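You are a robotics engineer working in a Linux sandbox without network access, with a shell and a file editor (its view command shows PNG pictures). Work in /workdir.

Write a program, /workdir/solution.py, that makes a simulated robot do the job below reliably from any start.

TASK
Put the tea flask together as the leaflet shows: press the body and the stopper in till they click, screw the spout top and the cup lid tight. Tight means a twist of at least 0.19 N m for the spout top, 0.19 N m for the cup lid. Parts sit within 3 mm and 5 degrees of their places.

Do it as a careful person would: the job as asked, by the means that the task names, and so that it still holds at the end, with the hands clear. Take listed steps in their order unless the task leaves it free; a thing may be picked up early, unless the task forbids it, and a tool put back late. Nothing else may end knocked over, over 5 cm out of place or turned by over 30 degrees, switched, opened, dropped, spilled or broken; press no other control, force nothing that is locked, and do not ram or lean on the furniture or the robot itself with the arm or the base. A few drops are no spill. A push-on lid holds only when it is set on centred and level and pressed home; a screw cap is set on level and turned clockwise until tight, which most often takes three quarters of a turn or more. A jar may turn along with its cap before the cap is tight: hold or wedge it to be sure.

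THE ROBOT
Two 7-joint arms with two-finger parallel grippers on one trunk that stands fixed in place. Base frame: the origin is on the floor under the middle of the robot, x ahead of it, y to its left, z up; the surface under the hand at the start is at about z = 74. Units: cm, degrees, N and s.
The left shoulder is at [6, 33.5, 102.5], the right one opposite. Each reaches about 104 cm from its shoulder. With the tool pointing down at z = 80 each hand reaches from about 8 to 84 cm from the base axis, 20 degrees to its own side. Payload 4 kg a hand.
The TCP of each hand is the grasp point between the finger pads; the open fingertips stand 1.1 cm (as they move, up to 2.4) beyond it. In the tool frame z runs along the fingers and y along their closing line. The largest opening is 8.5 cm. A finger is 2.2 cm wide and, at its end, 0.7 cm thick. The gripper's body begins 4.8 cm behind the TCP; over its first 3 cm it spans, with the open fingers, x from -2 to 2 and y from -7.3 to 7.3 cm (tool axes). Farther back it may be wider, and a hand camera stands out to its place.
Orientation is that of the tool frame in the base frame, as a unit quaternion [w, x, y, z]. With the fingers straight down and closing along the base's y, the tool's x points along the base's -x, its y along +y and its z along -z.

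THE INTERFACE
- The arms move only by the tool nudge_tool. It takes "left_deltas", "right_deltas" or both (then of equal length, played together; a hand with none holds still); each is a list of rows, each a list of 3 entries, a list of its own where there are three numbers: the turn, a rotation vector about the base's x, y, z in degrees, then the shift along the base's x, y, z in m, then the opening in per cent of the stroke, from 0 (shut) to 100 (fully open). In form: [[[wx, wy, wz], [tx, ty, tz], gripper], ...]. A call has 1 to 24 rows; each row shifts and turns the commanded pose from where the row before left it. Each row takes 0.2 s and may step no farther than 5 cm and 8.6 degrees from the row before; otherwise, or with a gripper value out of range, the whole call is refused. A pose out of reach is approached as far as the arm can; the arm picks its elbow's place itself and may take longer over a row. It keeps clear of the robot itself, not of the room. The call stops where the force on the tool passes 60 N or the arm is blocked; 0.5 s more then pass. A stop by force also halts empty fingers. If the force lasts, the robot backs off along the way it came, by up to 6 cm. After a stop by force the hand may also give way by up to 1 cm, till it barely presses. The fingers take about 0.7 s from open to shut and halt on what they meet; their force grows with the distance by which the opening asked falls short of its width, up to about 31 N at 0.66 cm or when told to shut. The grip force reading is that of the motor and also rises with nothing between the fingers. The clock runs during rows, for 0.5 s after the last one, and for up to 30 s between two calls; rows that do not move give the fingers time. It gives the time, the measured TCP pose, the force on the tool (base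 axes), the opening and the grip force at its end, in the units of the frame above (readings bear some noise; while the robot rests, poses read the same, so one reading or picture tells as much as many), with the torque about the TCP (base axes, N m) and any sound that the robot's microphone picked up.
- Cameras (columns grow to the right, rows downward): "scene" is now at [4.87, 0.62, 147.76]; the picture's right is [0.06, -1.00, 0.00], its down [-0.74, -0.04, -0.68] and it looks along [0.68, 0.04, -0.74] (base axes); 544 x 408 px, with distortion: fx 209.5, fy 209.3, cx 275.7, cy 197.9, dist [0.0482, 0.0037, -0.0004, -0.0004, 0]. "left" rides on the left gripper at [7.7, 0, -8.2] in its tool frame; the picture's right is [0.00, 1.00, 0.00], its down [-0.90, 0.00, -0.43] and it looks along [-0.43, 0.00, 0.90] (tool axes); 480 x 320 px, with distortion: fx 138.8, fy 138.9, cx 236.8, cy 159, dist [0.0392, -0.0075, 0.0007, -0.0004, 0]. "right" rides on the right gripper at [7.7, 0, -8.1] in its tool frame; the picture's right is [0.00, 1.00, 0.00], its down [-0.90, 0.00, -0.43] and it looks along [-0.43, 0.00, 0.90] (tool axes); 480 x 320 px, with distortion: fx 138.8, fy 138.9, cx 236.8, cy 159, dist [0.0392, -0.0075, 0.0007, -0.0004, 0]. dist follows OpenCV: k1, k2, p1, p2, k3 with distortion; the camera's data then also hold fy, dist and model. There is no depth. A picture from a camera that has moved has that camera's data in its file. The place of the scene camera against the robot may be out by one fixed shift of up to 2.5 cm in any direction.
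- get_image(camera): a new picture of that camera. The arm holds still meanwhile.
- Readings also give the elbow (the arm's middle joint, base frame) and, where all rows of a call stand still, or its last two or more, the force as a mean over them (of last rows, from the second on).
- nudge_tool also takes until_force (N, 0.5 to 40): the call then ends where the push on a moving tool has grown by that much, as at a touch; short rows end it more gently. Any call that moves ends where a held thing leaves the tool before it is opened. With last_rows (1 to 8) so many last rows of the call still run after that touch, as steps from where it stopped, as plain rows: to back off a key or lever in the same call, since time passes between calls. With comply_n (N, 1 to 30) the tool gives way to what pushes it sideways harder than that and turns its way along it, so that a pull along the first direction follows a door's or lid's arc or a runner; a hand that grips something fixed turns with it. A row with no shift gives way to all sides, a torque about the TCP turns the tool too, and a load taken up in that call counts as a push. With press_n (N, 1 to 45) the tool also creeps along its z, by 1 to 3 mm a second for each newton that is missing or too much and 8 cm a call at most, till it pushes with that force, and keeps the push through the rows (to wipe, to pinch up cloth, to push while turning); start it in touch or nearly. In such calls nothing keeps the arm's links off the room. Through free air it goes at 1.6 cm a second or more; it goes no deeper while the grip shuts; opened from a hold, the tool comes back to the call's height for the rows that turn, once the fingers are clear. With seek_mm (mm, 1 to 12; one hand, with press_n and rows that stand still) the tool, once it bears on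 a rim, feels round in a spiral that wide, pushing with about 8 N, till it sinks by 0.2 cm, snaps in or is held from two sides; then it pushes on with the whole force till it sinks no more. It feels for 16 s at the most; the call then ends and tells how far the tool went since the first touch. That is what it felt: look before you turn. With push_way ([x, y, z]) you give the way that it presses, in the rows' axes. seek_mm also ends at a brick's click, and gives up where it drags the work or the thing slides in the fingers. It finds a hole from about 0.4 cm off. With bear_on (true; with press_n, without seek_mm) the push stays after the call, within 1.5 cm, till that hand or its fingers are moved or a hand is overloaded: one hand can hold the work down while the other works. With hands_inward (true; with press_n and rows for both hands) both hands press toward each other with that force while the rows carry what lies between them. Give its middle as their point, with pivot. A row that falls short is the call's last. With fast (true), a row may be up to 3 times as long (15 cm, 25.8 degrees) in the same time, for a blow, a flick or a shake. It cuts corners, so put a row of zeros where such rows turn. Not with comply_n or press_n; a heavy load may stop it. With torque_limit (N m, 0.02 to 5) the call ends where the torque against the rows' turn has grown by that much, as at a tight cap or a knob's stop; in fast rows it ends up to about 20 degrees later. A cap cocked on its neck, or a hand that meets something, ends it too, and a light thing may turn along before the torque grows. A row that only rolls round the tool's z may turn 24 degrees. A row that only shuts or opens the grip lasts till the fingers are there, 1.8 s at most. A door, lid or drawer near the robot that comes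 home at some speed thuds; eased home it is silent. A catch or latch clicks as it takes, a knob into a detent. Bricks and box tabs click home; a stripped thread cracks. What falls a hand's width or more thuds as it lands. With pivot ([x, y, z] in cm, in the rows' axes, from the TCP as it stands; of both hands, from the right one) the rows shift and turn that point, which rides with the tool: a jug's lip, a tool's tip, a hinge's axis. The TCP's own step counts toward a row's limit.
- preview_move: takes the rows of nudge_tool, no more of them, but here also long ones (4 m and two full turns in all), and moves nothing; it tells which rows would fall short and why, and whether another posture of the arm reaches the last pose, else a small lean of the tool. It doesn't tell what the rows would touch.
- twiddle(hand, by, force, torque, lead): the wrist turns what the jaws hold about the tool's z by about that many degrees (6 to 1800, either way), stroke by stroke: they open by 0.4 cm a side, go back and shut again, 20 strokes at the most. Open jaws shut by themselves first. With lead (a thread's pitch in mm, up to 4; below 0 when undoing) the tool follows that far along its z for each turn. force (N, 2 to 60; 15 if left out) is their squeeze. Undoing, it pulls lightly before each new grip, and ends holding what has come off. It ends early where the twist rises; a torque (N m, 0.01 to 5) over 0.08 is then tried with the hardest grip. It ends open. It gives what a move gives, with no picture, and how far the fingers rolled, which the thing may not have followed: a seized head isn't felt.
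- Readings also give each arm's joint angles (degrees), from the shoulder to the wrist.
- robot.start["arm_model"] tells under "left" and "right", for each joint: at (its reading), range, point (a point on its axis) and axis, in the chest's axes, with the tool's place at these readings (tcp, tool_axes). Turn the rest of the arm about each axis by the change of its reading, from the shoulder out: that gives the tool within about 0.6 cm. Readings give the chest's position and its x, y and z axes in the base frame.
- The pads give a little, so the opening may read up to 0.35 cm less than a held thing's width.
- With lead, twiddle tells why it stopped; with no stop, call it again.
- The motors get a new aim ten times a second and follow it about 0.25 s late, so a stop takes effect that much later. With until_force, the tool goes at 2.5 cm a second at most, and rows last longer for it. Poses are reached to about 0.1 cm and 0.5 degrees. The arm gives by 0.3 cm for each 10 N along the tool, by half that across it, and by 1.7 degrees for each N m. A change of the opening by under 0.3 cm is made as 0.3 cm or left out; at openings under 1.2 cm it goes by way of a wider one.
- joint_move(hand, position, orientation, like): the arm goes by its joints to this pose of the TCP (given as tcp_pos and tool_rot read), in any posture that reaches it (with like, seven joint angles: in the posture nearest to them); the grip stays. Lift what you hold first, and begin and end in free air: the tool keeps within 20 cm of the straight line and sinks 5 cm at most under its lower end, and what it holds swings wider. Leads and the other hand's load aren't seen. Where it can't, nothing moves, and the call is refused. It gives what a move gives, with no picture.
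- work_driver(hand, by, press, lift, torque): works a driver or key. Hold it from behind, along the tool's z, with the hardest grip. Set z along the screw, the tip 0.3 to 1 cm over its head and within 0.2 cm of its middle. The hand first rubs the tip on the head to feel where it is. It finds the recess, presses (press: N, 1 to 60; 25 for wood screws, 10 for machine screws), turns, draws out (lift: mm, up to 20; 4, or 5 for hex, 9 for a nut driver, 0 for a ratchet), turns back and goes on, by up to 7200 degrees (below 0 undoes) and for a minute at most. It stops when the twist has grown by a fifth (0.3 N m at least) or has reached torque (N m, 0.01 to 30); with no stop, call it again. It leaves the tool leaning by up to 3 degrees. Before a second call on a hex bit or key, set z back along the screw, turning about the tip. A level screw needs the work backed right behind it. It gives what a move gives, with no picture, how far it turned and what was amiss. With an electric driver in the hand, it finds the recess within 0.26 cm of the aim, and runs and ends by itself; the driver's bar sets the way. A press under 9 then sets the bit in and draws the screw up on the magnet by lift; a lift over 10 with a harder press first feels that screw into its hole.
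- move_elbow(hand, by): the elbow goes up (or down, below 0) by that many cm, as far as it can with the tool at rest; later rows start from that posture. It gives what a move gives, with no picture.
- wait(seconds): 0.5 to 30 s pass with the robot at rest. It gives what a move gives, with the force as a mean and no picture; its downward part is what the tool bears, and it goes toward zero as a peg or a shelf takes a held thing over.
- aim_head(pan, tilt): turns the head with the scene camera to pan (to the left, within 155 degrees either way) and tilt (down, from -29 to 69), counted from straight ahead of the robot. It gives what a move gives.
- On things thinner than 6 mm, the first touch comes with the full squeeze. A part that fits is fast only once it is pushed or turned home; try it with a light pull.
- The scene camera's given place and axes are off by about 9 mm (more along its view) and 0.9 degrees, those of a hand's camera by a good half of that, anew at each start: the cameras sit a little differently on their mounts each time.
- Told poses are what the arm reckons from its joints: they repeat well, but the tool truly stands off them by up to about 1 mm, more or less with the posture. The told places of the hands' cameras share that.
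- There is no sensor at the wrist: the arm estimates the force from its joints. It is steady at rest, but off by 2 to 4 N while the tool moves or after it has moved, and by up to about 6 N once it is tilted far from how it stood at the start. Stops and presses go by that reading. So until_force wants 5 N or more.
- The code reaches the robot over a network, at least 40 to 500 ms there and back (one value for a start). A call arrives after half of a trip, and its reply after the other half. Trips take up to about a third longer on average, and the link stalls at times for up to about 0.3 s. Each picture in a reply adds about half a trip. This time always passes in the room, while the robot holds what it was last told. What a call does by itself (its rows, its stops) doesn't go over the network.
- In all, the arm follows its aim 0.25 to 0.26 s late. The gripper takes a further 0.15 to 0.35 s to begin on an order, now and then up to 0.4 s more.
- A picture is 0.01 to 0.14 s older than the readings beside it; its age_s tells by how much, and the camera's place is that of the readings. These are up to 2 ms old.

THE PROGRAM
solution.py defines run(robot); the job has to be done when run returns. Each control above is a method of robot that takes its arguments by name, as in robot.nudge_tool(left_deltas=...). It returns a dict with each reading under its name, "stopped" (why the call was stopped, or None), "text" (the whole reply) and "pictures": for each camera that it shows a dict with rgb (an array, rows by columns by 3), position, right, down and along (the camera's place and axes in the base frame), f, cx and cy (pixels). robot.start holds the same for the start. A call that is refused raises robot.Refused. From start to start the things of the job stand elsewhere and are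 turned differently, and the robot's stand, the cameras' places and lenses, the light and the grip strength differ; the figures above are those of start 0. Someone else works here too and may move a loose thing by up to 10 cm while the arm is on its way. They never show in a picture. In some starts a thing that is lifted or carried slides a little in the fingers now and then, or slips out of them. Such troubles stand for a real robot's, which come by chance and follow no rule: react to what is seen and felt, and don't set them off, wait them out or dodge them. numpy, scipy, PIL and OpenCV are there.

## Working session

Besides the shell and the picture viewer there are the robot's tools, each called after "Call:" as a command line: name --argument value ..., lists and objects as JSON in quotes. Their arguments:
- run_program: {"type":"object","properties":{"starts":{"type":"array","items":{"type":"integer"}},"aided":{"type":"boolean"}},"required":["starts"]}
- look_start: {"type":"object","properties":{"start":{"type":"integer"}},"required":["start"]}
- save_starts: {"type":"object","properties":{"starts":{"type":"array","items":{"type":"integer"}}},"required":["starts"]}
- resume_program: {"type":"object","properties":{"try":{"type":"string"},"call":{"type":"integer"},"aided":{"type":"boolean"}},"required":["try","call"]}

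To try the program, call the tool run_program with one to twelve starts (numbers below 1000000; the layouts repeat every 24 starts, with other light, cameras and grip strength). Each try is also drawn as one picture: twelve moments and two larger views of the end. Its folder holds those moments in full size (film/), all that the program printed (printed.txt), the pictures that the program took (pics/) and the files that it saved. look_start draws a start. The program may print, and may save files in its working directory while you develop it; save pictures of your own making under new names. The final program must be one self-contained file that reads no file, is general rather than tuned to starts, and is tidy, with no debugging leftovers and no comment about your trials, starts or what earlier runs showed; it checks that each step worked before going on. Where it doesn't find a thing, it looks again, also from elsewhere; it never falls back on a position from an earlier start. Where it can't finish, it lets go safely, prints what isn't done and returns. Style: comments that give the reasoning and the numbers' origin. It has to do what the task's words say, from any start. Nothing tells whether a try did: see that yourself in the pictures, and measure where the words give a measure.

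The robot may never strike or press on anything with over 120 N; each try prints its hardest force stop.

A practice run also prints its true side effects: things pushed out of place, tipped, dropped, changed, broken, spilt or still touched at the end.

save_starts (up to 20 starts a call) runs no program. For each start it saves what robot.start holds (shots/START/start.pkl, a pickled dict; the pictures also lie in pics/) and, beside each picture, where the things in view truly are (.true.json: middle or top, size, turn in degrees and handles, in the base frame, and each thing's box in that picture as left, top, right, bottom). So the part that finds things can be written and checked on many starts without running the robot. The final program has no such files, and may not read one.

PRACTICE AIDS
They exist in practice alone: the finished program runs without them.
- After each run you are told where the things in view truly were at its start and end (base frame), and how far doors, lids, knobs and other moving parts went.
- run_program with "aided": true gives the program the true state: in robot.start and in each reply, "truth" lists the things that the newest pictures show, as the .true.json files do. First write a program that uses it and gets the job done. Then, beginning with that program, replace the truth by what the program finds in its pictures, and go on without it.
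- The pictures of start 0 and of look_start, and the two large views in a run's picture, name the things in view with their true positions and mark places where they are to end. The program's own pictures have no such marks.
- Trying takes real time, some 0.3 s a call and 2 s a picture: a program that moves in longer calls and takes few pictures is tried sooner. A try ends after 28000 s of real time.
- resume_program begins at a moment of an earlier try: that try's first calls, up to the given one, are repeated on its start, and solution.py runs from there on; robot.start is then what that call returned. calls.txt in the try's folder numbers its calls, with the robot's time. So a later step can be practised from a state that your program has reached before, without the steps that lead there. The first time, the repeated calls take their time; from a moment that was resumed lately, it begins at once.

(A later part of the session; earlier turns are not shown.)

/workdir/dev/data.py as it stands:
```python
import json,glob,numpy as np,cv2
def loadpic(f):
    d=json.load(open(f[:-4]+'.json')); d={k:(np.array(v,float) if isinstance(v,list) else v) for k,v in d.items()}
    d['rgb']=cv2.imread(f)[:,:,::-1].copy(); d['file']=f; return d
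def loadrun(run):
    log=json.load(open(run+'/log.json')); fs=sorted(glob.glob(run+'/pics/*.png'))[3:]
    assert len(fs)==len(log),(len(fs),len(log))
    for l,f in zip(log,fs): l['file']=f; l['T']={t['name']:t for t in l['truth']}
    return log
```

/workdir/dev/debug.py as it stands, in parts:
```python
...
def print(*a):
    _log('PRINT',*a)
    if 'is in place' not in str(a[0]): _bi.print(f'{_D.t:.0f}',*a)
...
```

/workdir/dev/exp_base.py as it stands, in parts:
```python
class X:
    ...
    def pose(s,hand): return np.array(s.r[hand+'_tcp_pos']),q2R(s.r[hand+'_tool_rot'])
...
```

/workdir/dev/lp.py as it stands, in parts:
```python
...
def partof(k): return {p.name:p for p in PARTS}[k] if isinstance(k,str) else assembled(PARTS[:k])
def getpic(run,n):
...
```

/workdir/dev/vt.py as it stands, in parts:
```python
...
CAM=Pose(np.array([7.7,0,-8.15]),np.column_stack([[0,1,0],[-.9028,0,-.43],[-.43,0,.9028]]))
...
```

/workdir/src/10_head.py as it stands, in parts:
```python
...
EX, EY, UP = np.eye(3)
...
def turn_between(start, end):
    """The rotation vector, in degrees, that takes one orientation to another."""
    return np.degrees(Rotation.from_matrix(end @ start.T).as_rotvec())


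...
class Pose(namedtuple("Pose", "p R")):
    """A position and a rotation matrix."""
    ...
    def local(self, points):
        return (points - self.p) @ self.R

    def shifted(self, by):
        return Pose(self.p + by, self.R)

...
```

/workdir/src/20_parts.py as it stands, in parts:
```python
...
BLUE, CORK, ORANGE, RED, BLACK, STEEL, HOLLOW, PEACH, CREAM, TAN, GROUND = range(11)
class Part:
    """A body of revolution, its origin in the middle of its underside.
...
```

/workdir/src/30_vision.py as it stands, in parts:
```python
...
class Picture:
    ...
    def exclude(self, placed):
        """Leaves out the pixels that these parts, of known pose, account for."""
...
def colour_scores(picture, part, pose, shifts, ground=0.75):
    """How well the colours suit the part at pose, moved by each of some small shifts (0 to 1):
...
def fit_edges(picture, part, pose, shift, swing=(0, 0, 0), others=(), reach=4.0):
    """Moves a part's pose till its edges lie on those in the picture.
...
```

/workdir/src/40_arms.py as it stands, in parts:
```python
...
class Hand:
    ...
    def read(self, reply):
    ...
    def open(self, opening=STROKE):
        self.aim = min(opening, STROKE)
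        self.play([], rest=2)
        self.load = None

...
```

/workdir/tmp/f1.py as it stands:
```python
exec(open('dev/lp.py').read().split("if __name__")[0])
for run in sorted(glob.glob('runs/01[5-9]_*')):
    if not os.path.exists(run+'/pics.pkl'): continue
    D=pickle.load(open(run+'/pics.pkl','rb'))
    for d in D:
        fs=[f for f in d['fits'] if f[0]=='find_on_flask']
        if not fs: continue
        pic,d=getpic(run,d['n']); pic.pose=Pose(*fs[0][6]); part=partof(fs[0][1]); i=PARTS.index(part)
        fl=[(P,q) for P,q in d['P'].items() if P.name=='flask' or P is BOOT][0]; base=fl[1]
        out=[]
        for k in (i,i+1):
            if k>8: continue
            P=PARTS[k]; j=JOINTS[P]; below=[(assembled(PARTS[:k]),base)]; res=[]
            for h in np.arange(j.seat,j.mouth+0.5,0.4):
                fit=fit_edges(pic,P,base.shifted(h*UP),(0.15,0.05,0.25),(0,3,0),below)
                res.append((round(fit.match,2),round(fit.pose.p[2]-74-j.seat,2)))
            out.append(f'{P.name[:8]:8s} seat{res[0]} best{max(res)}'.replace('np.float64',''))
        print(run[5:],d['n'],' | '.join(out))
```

```bash
cd /workdir; python3 - <<'E'
s=open('tmp/f1.py').read()
s=s.replace("res.append((round(fit.match,2),round(fit.pose.p[2]-74-j.seat,2)))","pic.exclude([]); res.append((round(fit.match,2),round(fit.pose.p[2]-74-j.seat,2),round(float(colour_scores(pic,P,fit.pose,np.zeros((1,3)),0)[0]),2)))").replace("seat{res[0]} best{max(res)}","{max(res)}")
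open('tmp/f1.py','w').write(s)
E
python3 tmp/f1.py; python3 dev/lp.py 3 3 019_start4:77@160,90,320,230 019_start4:78@160,90,320,230 019_start4:80@160,90,320,230 019_start4:81@160,90,320,230 019_start4:83@160,90,320,230 019_start4:84@160,90,320,230
```

```text
019_start2 38 body     ((0.54), (0.07), 0.54) | cork sle ((0.37), (0.14), 0.08)
019_start2 43 cork sle ((0.57), (-0.07), 0.48) | carry ri ((0.27), (1.88), 0.0)
019_start2 49 carry ri ((0.6), (0.02), 0.39) | tea bask ((0.27), (0.08), 0.27)
019_start2 54 tea bask ((0.48), (-0.05), 0.59) | strainer ((0.26), (0.07), 0.24)
019_start4 33 body     ((0.51), (0.01), 0.56) | cork sle ((0.33), (0.13), 0.08)
019_start4 38 cork sle ((0.63), (-0.01), 0.52) | carry ri ((0.32), (1.91), 0.0)
019_start4 44 carry ri ((0.64), (-0.02), 0.41) | tea bask ((0.27), (0.09), 0.36)
019_start4 49 tea bask ((0.26), (0.08), 0.35) | strainer ((0.13), (0.7), 0.22)
019_start4 63 tea bask ((0.24), (0.1), 0.38) | strainer ((0.1), (0.7), 0.23)
019_start4 73 tea bask ((0.24), (0.06), 0.35) | strainer ((0.14), (0.14), 0.2)
019_start4 90 tea bask ((0.52), (0.05), 0.53) | strainer ((0.23), (0.65), 0.24)
019_start4 95 strainer ((0.45), (0.03), 0.79) | spout to ((0.14), (-0.11), 0.05)
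019_start4 100 spout to ((0.69), (-0.02), 0.72) | stopper  ((0.12), (-0.01), 0.0)
019_start4 105 stopper  ((0.56), (-0.03), 0.59) | cup lid  ((0.18), (2.01), 0.19)
019_start4 110 cup lid  ((0.57), (0.12), 0.71)
019_start5 38 body     ((0.64), (0.03), 0.62) | cork sle ((0.35), (0.12), 0.05)
019_start7 32 body     ((0.57), (0.13), 0.62) | cork sle ((0.36), (0.13), 0.11)
019_start7 37 cork sle ((0.68), (-0.02), 0.51) | carry ri ((0.33), (1.97), 0.0)
```

View /workdir/tmp/a.png

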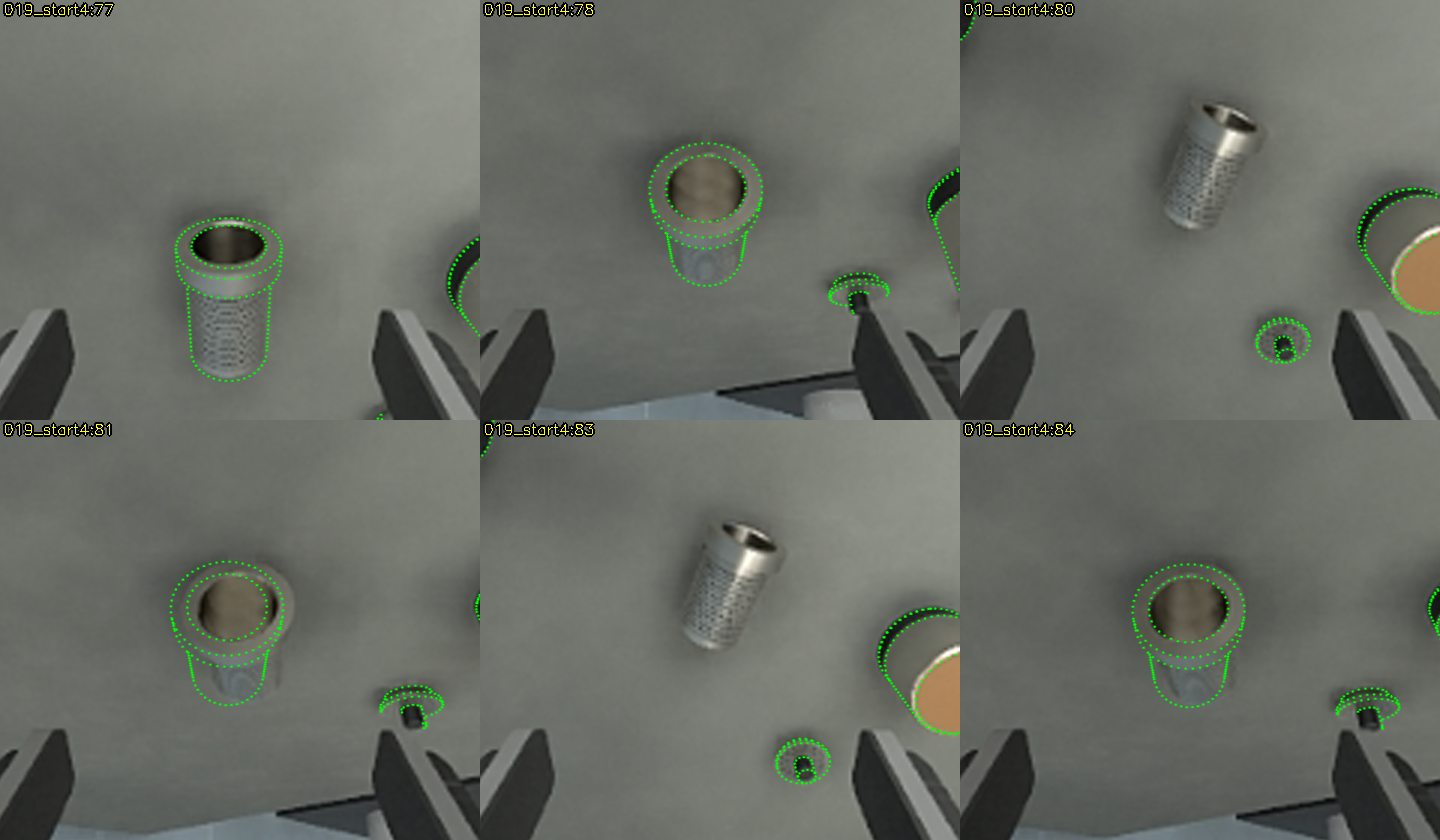

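```bash
cd /workdir; cat > tmp/f2.py <<'E'
exec(open('dev/lp.py').read().split("if __name__")[0])
import collections
for run in sorted(glob.glob(sys.argv[1])):
    if not os.path.exists(run+'/pics.pkl'): continue
    D=pickle.load(open(run+'/pics.pkl','rb')); R=collections.defaultdict(list)
    for d in D:
        for who in ('sight_load','side_picture','sight_flask','take_station'):
            fs=[f for f in d['fits'] if f[0]==who]
            if fs: R[who,fs[0][1] if who=='sight_load' else ''].append((f'{fs[0][1]}:'[:3] if who!='sight_load' else '')+'%.2f'%(max(f[4] for f in fs) if who=='sight_load' else fs[0][4]))
    print(run)
    for k,v in R.items(): print('  ',k[0],k[1],' '.join(v[:32]))
E
python3 tmp/f2.py 'runs/019_start[245]'
```

```text
runs/019_start2
   sight_flask  boo0.52 2:0.40 3:0.43 4:0.49
   sight_load body 0.66 0.68
   side_picture  boo0.71 boo0.71 boo0.73 2:0.61 2:0.66 2:0.56 3:0.39 3:0.37 3:0.32 4:0.42 4:0.40 4:0.37
   sight_load cork sleeve 0.59 0.63
   take_station  3:0.54
   sight_load carry ring 0.41 0.51
   sight_load tea basket 0.63 0.59
runs/019_start4
   sight_flask  boo0.65 2:0.62 3:0.66 4:0.59 4:0.62 4:0.62 4:0.63 5:0.65 6:0.54 7:0.58 8:0.76
   sight_load body 0.68 0.71
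   side_picture  boo0.75 boo0.72 boo0.72 2:0.61 2:0.68 2:0.54 3:0.47 3:0.47 3:0.41 4:0.50 4:0.52 4:0.55 4:0.48 4:0.50 4:0.53 4:0.50 4:0.52 4:0.55 4:0.52 4:0.53 4:0.55 5:0.52 5:0.54 5:0.50 6:0.44 6:0.45 6:0.60 7:0.63 7:0.63 7:0.63 8:0.60 8:0.58
   sight_load cork sleeve 0.69 0.66
   take_station  3:0.56 4:0.60 4:0.59
   sight_load carry ring 0.68 0.72
   sight_load tea basket 0.23 0.18 0.19 0.20 0.25 0.20 0.51 0.55
   sight_load strainer lid 0.61 0.28
   sight_load spout top 0.55 0.47
   sight_load stopper 0.74 0.79
   sight_load cup lid 0.36 0.38
runs/019_start5
   sight_flask  boo0.58 2:0.11 2:0.05
   sight_load body 0.79 0.80
   side_picture  boo0.79 boo0.76 boo0.78
```

```bash
cd /workdir; python3 dev/lp.py 3 3 019_start4:93@140,0,340,200 019_start4:94@140,0,340,200 019_start4:108@140,0,340,200 019_start4:109@140,0,340,200 019_start4:98@140,0,340,200 019_start4:99@140,0,340,200 019_start2:47@140,0,340,200 019_start4:47@140,0,340,200 019_start4:104@140,0,340,200
```

```text
(no output)
```

View /workdir/tmp/a.png

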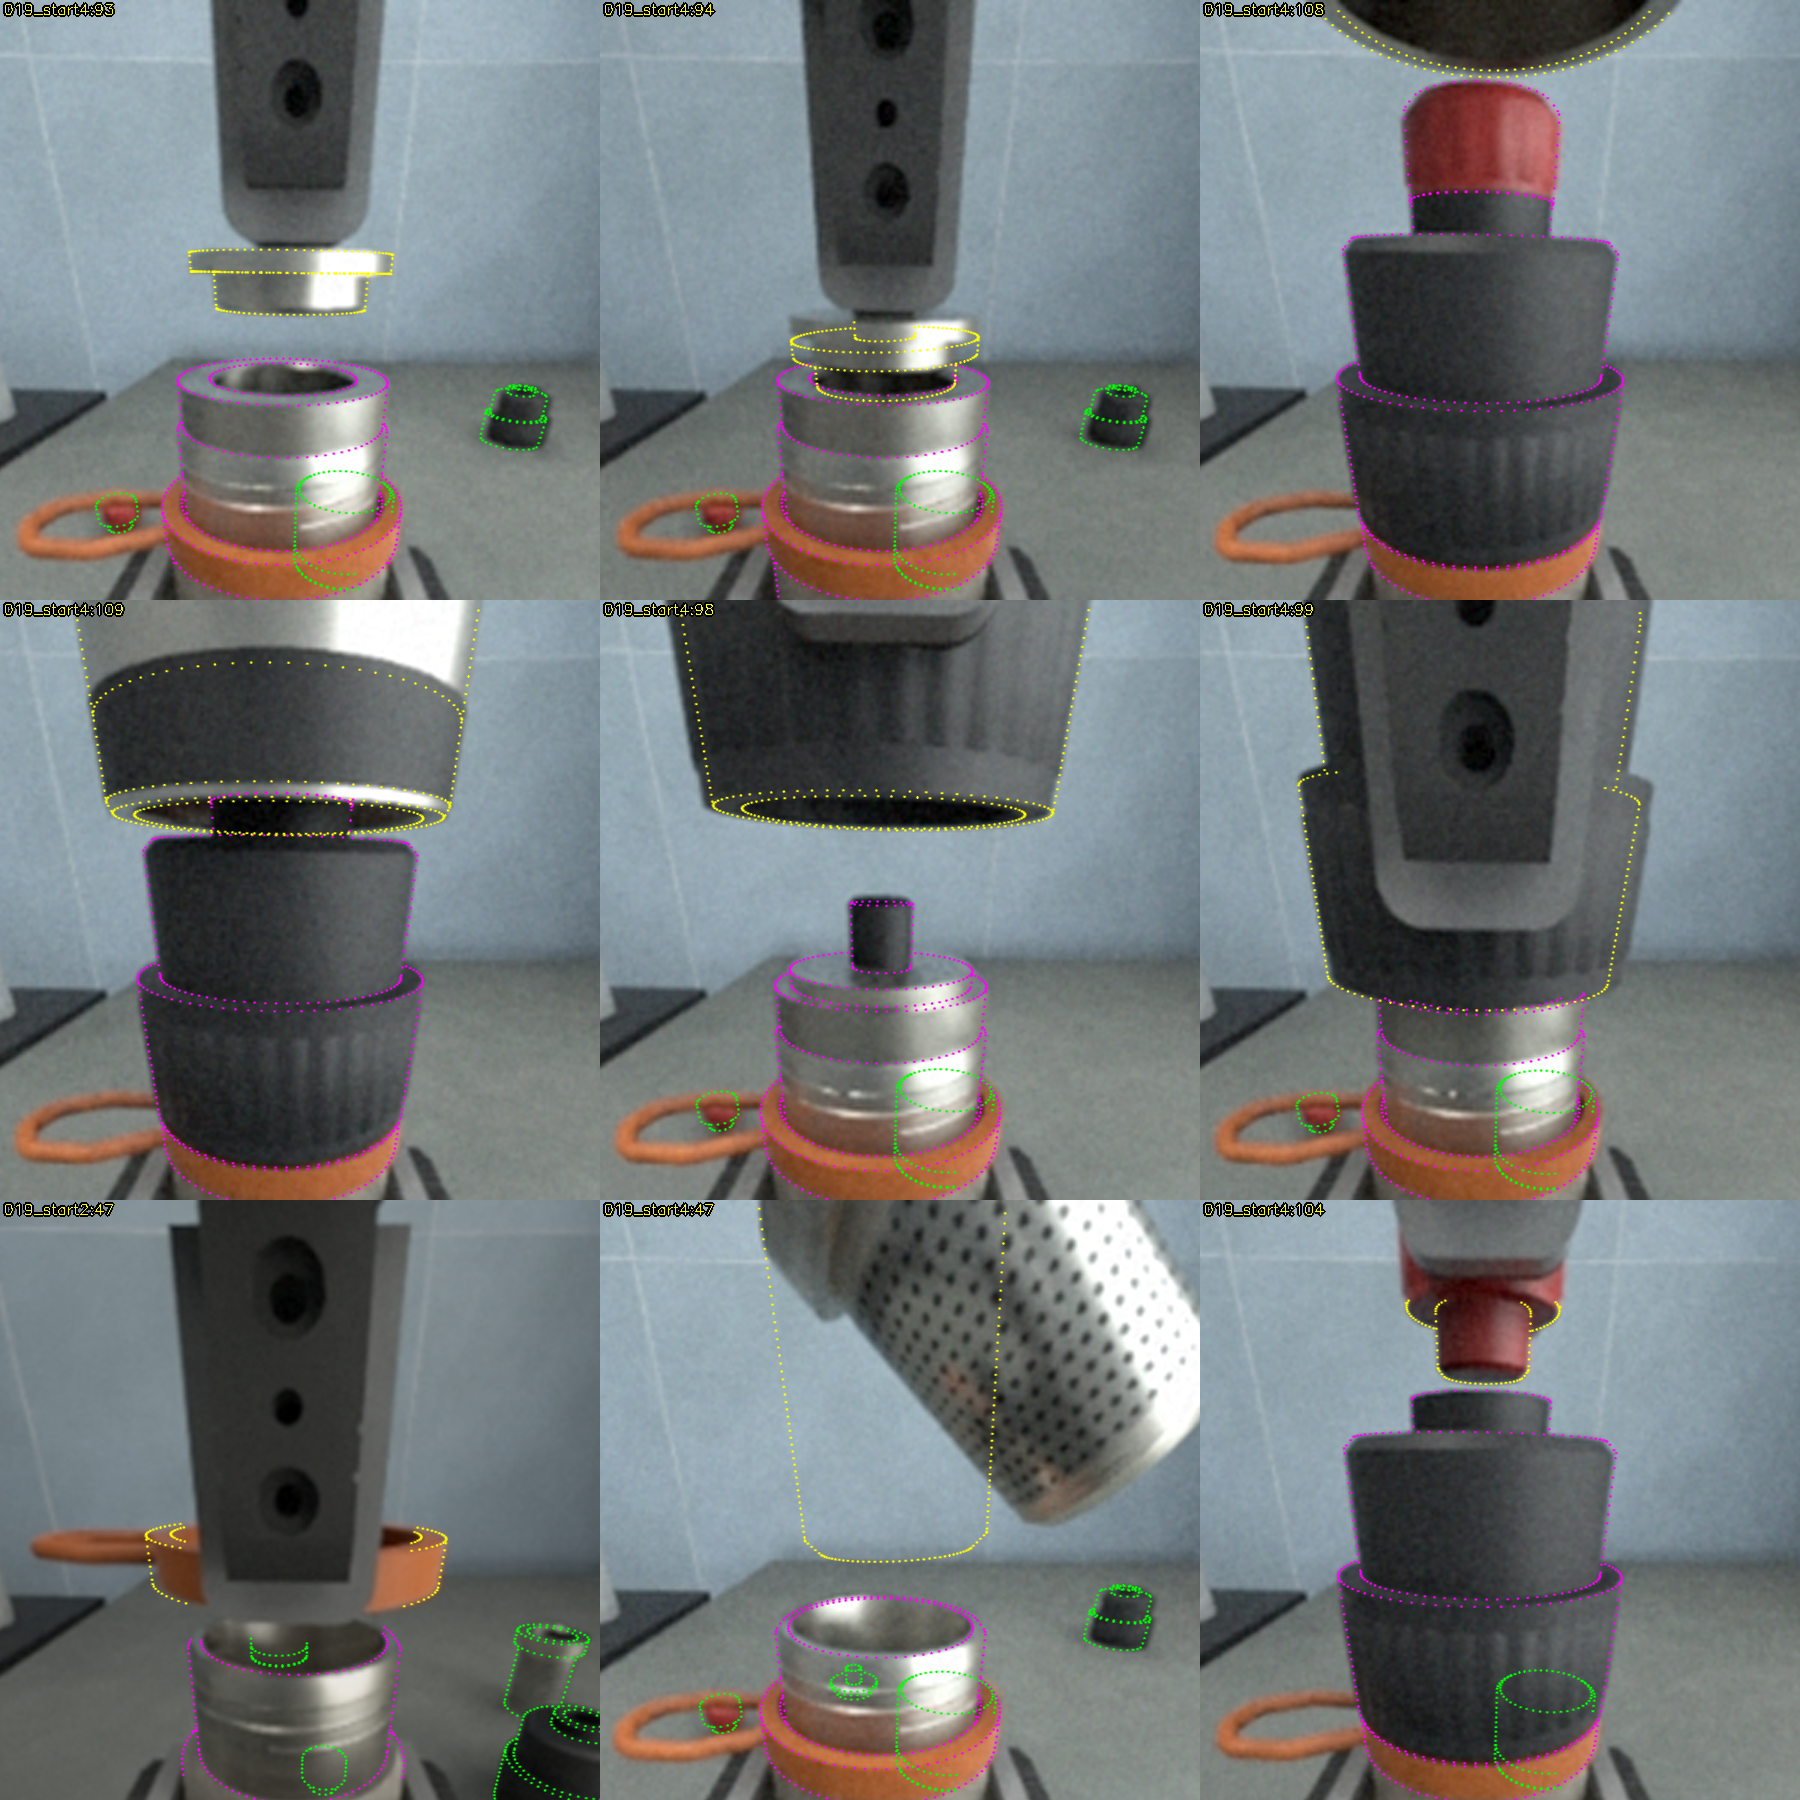

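```bash
cd /workdir; python3 dev/lp.py 3 5 019_start4:41@180,70,300,190 019_start4:87@180,70,300,190 019_start4:92@180,70,300,190 019_start4:97@180,70,300,190 019_start4:102@180,70,300,190 019_start4:107@180,70,300,190; grep -A3 'pic 97 \|pic 92 \|pic 107 ' runs/019_start4/log.txt | cut -c1-150
```

```text
 832.6 c379   pic 92 left call 379
 832.6 c379       fit sight_flask flask [ 0.07 -0.02  0.  ] tilt 0.0 m 0.65 s 0.69
 832.6 c379       fit sight_flask tea basket [0.04 0.01 0.01] tilt 0.0 m 0.66 s 0.95
 832.6 c379   flask [43.4  -4.96 74.  ] err[ 0.2  -0.06  0.  ] tilt0
--
 866.4 c398   pic 97 left call 398
 866.4 c398       fit sight_flask flask [-0.13 -0.22  0.  ] tilt 0.0 m 0.54 s 0.91
 866.4 c398   flask [43.27 -5.18 74.  ] err[ 0.07 -0.28  0.  ] tilt1
 868.1 c399    . nudge l 4  [43.36, -5.26, 93.67] F [-0.4, -0.2, -0.4] w 5.5 q [50, 36, 7, 77, -4, 68, -42]  
--
1003.7 c443   pic 107 left call 443
1003.7 c443       fit sight_flask flask [ 0.02 -0.15 -0.01] tilt 0.0 m 0.76 s 0.9
1003.7 c443       fit sight_flask spout top [-0.    0.01 -0.  ] tilt 0.0 m 0.58 s 1.0
1003.7 c443   flask [43.31 -5.11 74.  ] err[ 0.11 -0.11  0.  ] tilt1
```

View /workdir/tmp/a.png

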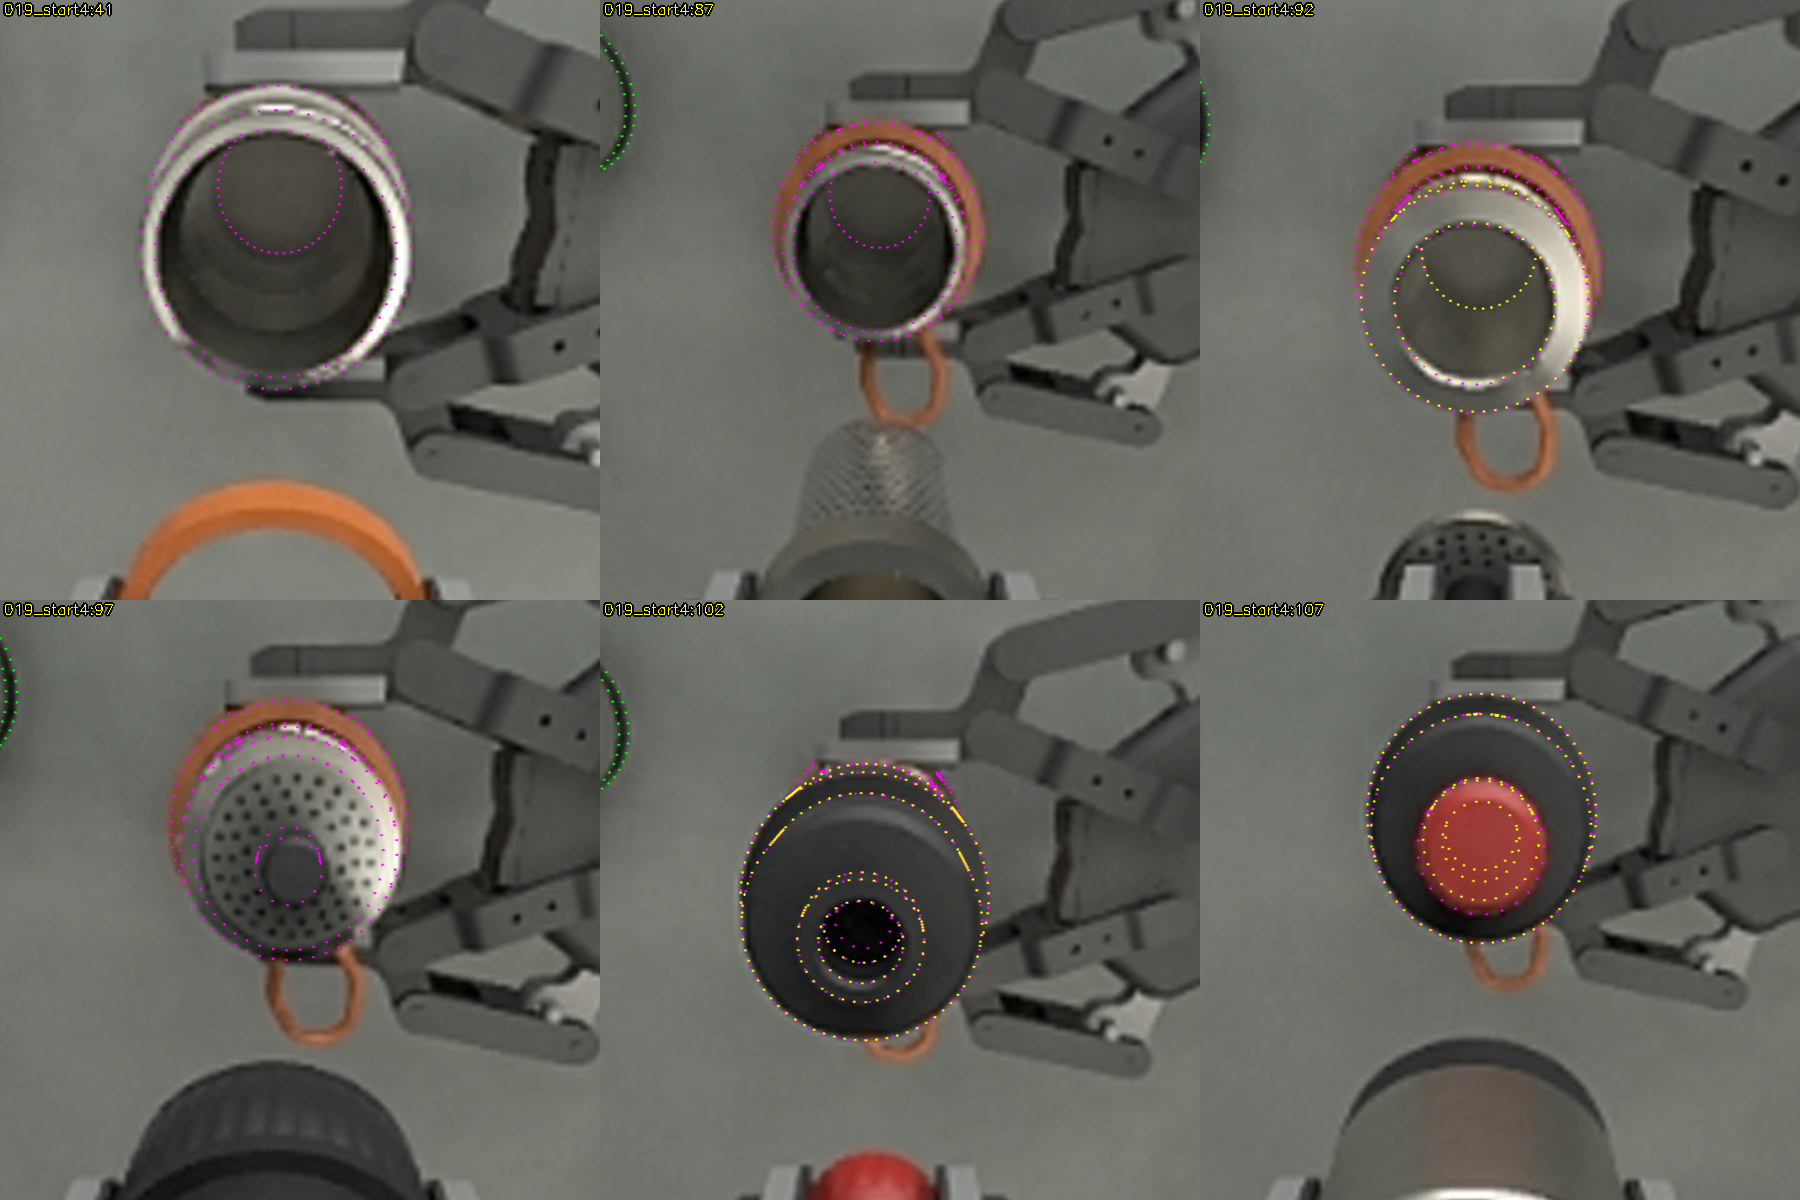

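```bash
cd /workdir; cat > tmp/f3.py <<'E'
exec(open('dev/lp.py').read().split("if __name__")[0])
run='runs/019_start4'
D=pickle.load(open(run+'/pics.pkl','rb'))
fs=sorted(glob.glob(run+'/pics/*.json'))[3:]
print(len(fs),len(D), open(fs[40]).read()[:600])
fs=[f for f in fs if 'true' not in f]; fs=sorted(f for f in glob.glob(run+'/pics/*.json') if 'true' not in f)[3:]
for d,f in zip(D,fs):
    if d['cam']!='left' or not any(x[0]=='sight_flask' for x in d['fits']): continue
    j=json.load(open(f)); tool=Pose(*d['boxes'][0][0])
    print(d['n'],tool.p.round(2),tool.local(np.array(j['position'])).round(2),j.get('age_s'),turn_between(tool.R@CAM.R,np.column_stack([j['right'],j['down'],j['along']])).round(2),d['error'].round(2))
E
python3 tmp/f3.py; grep -B3 'pic 97 \|pic 92 \|pic 107 \|pic 102 ' runs/019_start4/log.txt | cut -c1-150
```

```text
110 110 {"position": [44.91, -4.88, 98.32], "right": [0.003, -1.0, 0.0047], "down": [-0.9021, -0.0006, 0.4316], "along": [-0.4316, -0.0055, -0.9021], "f": 138.8, "cx": 236.8, "cy": 159.0, "fy": 138.9, "dist": [0.0392, -0.0075, 0.0007, -0.0004, 0], "model": "radial", "age_s": 0.032}
30 [37.25 -5.04 85.94] [ 7.78 -0.03 -8.12] 0.019 [-0.09  0.08  0.  ] [ 0.24 -0.51 -0.11 -0.03  0.   -0.24]
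35 [36.87 -4.92 93.01] [ 7.79 -0.01 -8.1 ] 0.045 [-0.01  0.02  0.03] [ 0.24 -0.51 -0.11 -0.03  0.01 -0.24]
41 [37.07 -4.95 90.21] [ 7.84 -0.01 -8.11] 0.032 [-0.04  0.1  -0.06] [ 0.23 -0.52 -0.11 -0.04  0.03 -0.24]
46 [37.86 -5.05 95.64] [ 7.78 -0.02 -8.13] 0.021 [0.   0.01 0.  ] [ 0.23 -0.5  -0.1   0.01  0.02 -0.28]
60 [37.7  -4.92 95.58] [ 7.78 -0.   -8.12] 0.032 [ 0.05 -0.03  0.  ] [ 0.23 -0.5  -0.1   0.01  0.03 -0.28]
70 [37.83 -4.98 95.65] [ 7.78  0.   -8.14] 0.039 [ 0.01  0.01 -0.04] [ 0.23 -0.51 -0.09  0.    0.02 -0.27]
87 [37.97 -4.96 95.68] [ 7.76 -0.03 -8.12] 0.04 [-0.06  0.01 -0.01] [ 0.26 -0.5  -0.09  0.02 -0.04 -0.26]
92 [38.29 -4.98 92.58] [ 7.83 -0.05 -8.05] 0.024 [-0.05  0.09  0.05] [ 0.25 -0.49 -0.09  0.03 -0.02 -0.28]
97 [37.52 -4.91 93.58] [ 7.77  0.   -8.11] 0.02 [ 0.02  0.06 -0.04] [ 0.24 -0.49 -0.09  0.04 -0.01 -0.28]
102 [38.87 -5.27 95.31] [ 7.81 -0.06 -8.08] 0.019 [-0.    0.19  0.  ] [ 0.24 -0.49 -0.1   0.04 -0.01 -0.28]
107 [37.38 -4.96 97.42] [ 7.81 -0.01 -8.12] 0.03 [-0.02  0.06  0.  ] [ 0.24 -0.49 -0.1   0.04  0.   -0.28]
 827.9 c376    . nudge l 2  [40.61, 16.02, 77.53] F [2.6, -1.8, 0.4] w 1.17 q [24, 36, -3, 118, 4, 26, -3]  
 829.2 c377    . nudge l 4  [40.61, 16.04, 79.58] F [1.7, -1.6, -1.9] w 1.17 q [24, 33, -3, 117, 4, 30, -3]  
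 832.6 c378    . nudge l 14  [38.29, -4.98, 92.58] F [2.1, 0.7, -3.3] w 1.17 q [52, 32, 4, 86, -2, 62, -47]  
 832.6 c379   pic 92 left call 379
--
 860.0 c395    . nudge l 2  [66.93, 28.42, 77.2] F [1.4, -0.4, -0.2] w 5.5 q [6, 56, 5, 68, -5, 56, 4]  
 861.4 c396    . nudge l 4  [66.9, 28.41, 79.27] F [0.8, -0.1, -0.4] w 5.5 q [6, 55, 5, 68, -5, 58, 4]  
 866.4 c397    . nudge l 22  [37.52, -4.91, 93.58] F [1.4, -0.6, -1.7] w 5.5 q [54, 31, 7, 86, -4, 64, -46]  
 866.4 c398   pic 97 left call 398
--
 960.7 c421    . nudge l 2  [32.2, 10.44, 77.32] F [1.1, 0.5, -0.6] w 2.38 q [37, 34, -5, 125, 8, 22, -7]  
 962.0 c422    . nudge l 4  [32.2, 10.48, 79.41] F [-0.2, 0.4, -0.5] w 2.38 q [36, 31, -6, 124, 8, 26, -7]  
 965.6 c423    . nudge l 14  [38.87, -5.27, 95.31] F [0.7, 1.6, -1.5] w 2.38 q [52, 31, 4, 82, -3, 67, -47]  
 965.6 c424   pic 102 left call 424
--
 998.7 c440    . nudge l 2  [46.7, 7.04, 78.16] F [0.6, 0.1, 1.8] w 5.38 q [28, 43, -6, 98, 6, 40, 15]  
1000.1 c441    . nudge l 4  [46.73, 7.05, 80.15] F [0.8, 0.2, -2.3] w 5.38 q [28, 41, -6, 97, 6, 42, 15]  
1003.7 c442    . nudge l 15  [37.38, -4.96, 97.42] F [1.2, 0.5, -0.8] w 5.38 q [53, 28, 5, 83, -3, 69, -48]  
1003.7 c443   pic 107 left call 443
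```

```bash
cd /workdir; cat > tmp/f4.py <<'E'
exec(open('dev/lp.py').read().split("if __name__")[0])
if len(sys.argv)>1:
    CUP=Part("cup lid", [[(2.38, 0, STEEL), (2.68, 0, STEEL), (2.74, 0.13, BLACK), (2.72, float(sys.argv[1]), STEEL), (2.7, 4.68, STEEL),(2.53, 4.8, TAN), (0, 4.8, TAN), (0, 4.5, HOLLOW), (2.38, 4.5, HOLLOW)]], 2.2, (0, 90, 180))
run='runs/019_start4'
for n in (42,43,47,48,88,89,93,94,98,99,103,104,108,109,110):
    if len(sys.argv)>1 and n<108: continue
    pic,d=getpic(run,n); f=[f for f in d['fits'] if f[0] in('sight_load','find_on_flask')][0]
    pic.pose=Pose(*f[6]); part=partof(f[1]); part=CUP if part.name=='cup lid' else part; ex=Pose(*f[2]); fl=[(P,q) for P,q in d['P'].items() if P.name=='flask']
    out=[]
    for sy in (0.01,0.12):
        fits=[fit_edges(pic,part,ex.shifted(dx*EX+dz*UP),(0.3,sy,0.3),(0,4,0),fl,5.0) for dx,dz in ((0,0),(0,-.5),(.4,0),(-.4,0))]
        fit=max(fits,key=lambda fit:fit.match-0.1*np.linalg.norm(fit.pose.p-ex.p))
        out.append(f'{fit.match:.2f} s{fit.share:.2f} {(fit.pose.p-ex.p).round(2)} {fit.pose.tilt:.1f}')
    print(n,part.name,' | '.join(out))
E
python3 tmp/f4.py; for h in 1.15 1.2 1.25 1.3; do python3 tmp/f4.py $h; done
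```

```text
42 carry ring 0.68 s0.45 [0.05 0.   0.01] 0.3 | 0.68 s0.45 [0.05 0.01 0.01] 0.3
43 carry ring 0.72 s0.37 [ 0.02 -0.   -0.03] 0.2 | 0.72 s0.37 [ 0.02 -0.01 -0.02] 0.2
47 tea basket 0.23 s0.48 [0.2  0.   0.24] 3.3 | 0.23 s0.48 [0.2  0.01 0.24] 3.4
48 tea basket 0.18 s0.74 [0.33 0.   0.02] 1.8 | 0.17 s0.74 [ 0.14 -0.1  -0.02] 1.6
88 tea basket 0.51 s0.49 [-0.08 -0.02  0.01] 0.2 | 0.57 s0.49 [-0.07 -0.09  0.03] 0.2
89 tea basket 0.55 s0.75 [ 0.04 -0.02  0.02] 0.2 | 0.58 s0.75 [ 0.04 -0.06  0.02] 0.2
93 strainer lid 0.61 s0.81 [ 0.15 -0.    0.03] 0.2 | 0.62 s0.81 [ 0.16 -0.06  0.03] 0.2
94 strainer lid 0.28 s0.62 [-0.24  0.    0.02] 0.4 | 0.36 s0.60 [-0.13  0.41 -0.02] 0.4
98 spout top 0.55 s0.60 [0.02 0.01 0.05] 0.3 | 0.60 s0.59 [-0.06 -0.23  0.03] 0.3
99 spout top 0.47 s0.64 [-0.21  0.01 -0.04] 1.5 | 0.66 s0.64 [-0.04 -0.27  0.05] 0.3
103 stopper 0.74 s0.53 [-0.01  0.    0.12] 0.1 | 0.79 s0.54 [-0.02  0.12  0.15] 0.2
104 stopper 0.79 s0.51 [ 0.02  0.   -0.02] 0.1 | 0.82 s0.53 [ 0.02  0.1  -0.01] 0.2
108 cup lid 0.36 s0.26 [ 0.04 -0.    0.02] 0.6 | 0.38 s0.27 [-0.54  0.15  0.01] 3.1
109 cup lid 0.38 s0.68 [-0.01 -0.03  0.03] 0.4 | 0.44 s0.69 [-0.01 -0.11  0.02] 0.4
110 cup lid 0.54 s0.81 [-0.01 -0.03  0.11] 0.1 | 0.56 s0.81 [-0.01 -0.08  0.12] 0.1
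108 cup lid 0.36 s0.26 [ 0.04 -0.    0.02] 0.6 | 0.38 s0.27 [-0.54  0.15  0.01] 3.1
109 cup lid 0.52 s0.68 [-0.01 -0.06  0.08] 0.3 | 0.60 s0.68 [-0.01 -0.13  0.06] 0.3
110 cup lid 0.57 s0.81 [-0.01 -0.05  0.03] 0.1 | 0.65 s0.81 [-0.   -0.11  0.04] 0.2
108 cup lid 0.36 s0.26 [ 0.04 -0.    0.02] 0.6 | 0.38 s0.27 [-0.54  0.15  0.01] 3.1
109 cup lid 0.53 s0.68 [-0.01 -0.04  0.04] 0.3 | 0.61 s0.69 [-0.01 -0.11  0.02] 0.3
110 cup lid 0.70 s0.81 [-0.01 -0.03  0.  ] 0.1 | 0.74 s0.81 [-0.01 -0.08  0.01] 0.1
108 cup lid 0.36 s0.26 [ 0.04 -0.    0.02] 0.6 | 0.38 s0.27 [-0.54  0.15  0.01] 3.1
109 cup lid 0.52 s0.68 [-0.05  0.02  0.02] 0.6 | 0.54 s0.68 [-0.12  0.21  0.07] 0.8
110 cup lid 0.49 s0.66 [-0.01 -0.02 -0.03] 0.1 | 0.54 s0.74 [-0.01 -0.05 -0.01] 0.1
108 cup lid 0.36 s0.26 [ 0.04 -0.    0.02] 0.6 | 0.38 s0.27 [-0.54  0.15  0.01] 3.1
109 cup lid 0.32 s0.69 [-0.01 -0.02 -0.05] 0.5 | 0.54 s0.68 [-0.13  0.3   0.07] 0.9
110 cup lid 0.61 s0.70 [-0.01 -0.04 -0.1 ] 0.1 | 0.60 s0.80 [-0.   -0.1  -0.09] 0.1
```

```bash
cd /workdir; cat > tmp/f5.py <<'E'
import pickle
D=pickle.load(open('runs/019_start4/pics.pkl','rb'))
for d in D:
    if d['n'] in (92,95,96,97,98,99,100,102,103,107,108,109,110): print(d['n'],d['cam'],[(k[:6],t['centre'],t['tilt']) for k,t in d['truth'].items() if k in('boot','body','tea basket','strainer lid','spout top')])
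E
python3 tmp/f5.py; grep -h -A12 'pic 98 ' runs/019_start4/log.txt | grep side_pic
```

```text
92 left [('boot', [43.2, -4.9, 74.8], 0), ('tea ba', [43.2, -5.0, 84.7], 0), ('strain', [38.2, -5.0, 90.1], 1), ('body', [43.2, -4.9, 80.6], 0), ('spout ', [66.8, 28.4, 76.8], 0)]
95 right [('boot', [43.2, -4.9, 74.8], 0), ('tea ba', [43.2, -5.0, 84.7], 0), ('strain', [43.3, -5.0, 88.2], 0), ('body', [43.2, -4.9, 80.6], 0), ('spout ', [66.8, 28.4, 76.8], 0)]
96 left [('boot', [43.2, -4.9, 74.8], 0), ('tea ba', [43.2, -5.0, 84.7], 0), ('strain', [43.3, -5.0, 88.2], 0), ('body', [43.2, -4.9, 80.6], 0), ('spout ', [66.8, 28.4, 76.8], 0)]
97 left [('boot', [43.2, -4.9, 74.8], 1), ('tea ba', [43.2, -5.2, 84.7], 1), ('strain', [43.2, -5.3, 88.2], 1), ('body', [43.2, -5.0, 80.6], 1), ('spout ', [37.4, -4.9, 93.2], 1)]
98 right [('boot', [43.2, -4.9, 74.8], 1), ('tea ba', [43.2, -5.1, 84.7], 1), ('strain', [43.2, -5.3, 88.2], 1), ('body', [43.2, -5.0, 80.6], 1), ('spout ', [43.2, -5.3, 93.3], 1)]
99 right [('boot', [43.2, -4.8, 74.8], 1), ('tea ba', [43.2, -5.1, 84.7], 1), ('strain', [43.2, -5.2, 88.2], 1), ('body', [43.2, -4.9, 80.7], 1), ('spout ', [43.1, -5.2, 90.8], 1)]
100 right [('boot', [43.2, -5.0, 74.8], 0), ('tea ba', [43.2, -5.1, 84.7], 0), ('strain', [43.2, -5.1, 88.2], 0), ('body', [43.2, -5.0, 80.6], 0), ('spout ', [43.2, -5.0, 87.9], 0)]
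102 left [('boot', [43.2, -5.0, 74.8], 0), ('tea ba', [43.2, -5.1, 84.7], 0), ('strain', [43.2, -5.1, 88.2], 0), ('body', [43.2, -5.0, 80.6], 0), ('spout ', [43.2, -5.0, 87.9], 0)]
103 right [('boot', [43.2, -5.0, 74.8], 0), ('tea ba', [43.2, -5.1, 84.7], 0), ('strain', [43.2, -5.1, 88.2], 0), ('body', [43.2, -5.0, 80.6], 0), ('spout ', [43.2, -5.0, 87.9], 0)]
107 left [('boot', [43.2, -5.0, 74.8], 1), ('tea ba', [43.2, -5.2, 84.7], 1), ('strain', [43.2, -5.2, 88.2], 1), ('body', [43.2, -5.0, 80.6], 1), ('spout ', [43.2, -5.1, 87.9], 1)]
108 right [('boot', [43.2, -4.9, 74.8], 1), ('tea ba', [43.2, -5.1, 84.7], 1), ('strain', [43.2, -5.2, 88.2], 1), ('body', [43.2, -5.0, 80.6], 1), ('spout ', [43.2, -5.1, 87.9], 1)]
109 right [('boot', [43.2, -4.9, 74.8], 1), ('tea ba', [43.2, -5.1, 84.7], 1), ('strain', [43.2, -5.2, 88.2], 1), ('body', [43.2, -5.0, 80.6], 1), ('spout ', [43.2, -5.1, 87.9], 1)]
110 right [('boot', [43.2, -5.0, 74.8], 0), ('tea ba', [43.2, -5.1, 84.7], 0), ('strain', [43.2, -5.1, 88.2], 0), ('body', [43.2, -5.0, 80.6], 0), ('spout ', [43.2, -5.0, 87.9], 0)]
 868.1 c400       fit side_picture flask [ 0.13  0.06 -0.08] tilt 0.0 m 0.44 s 0.61
 874.2 c405       fit side_picture flask [ 0.12  0.21 -0.15] tilt 0.0 m 0.45 s 0.48
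```

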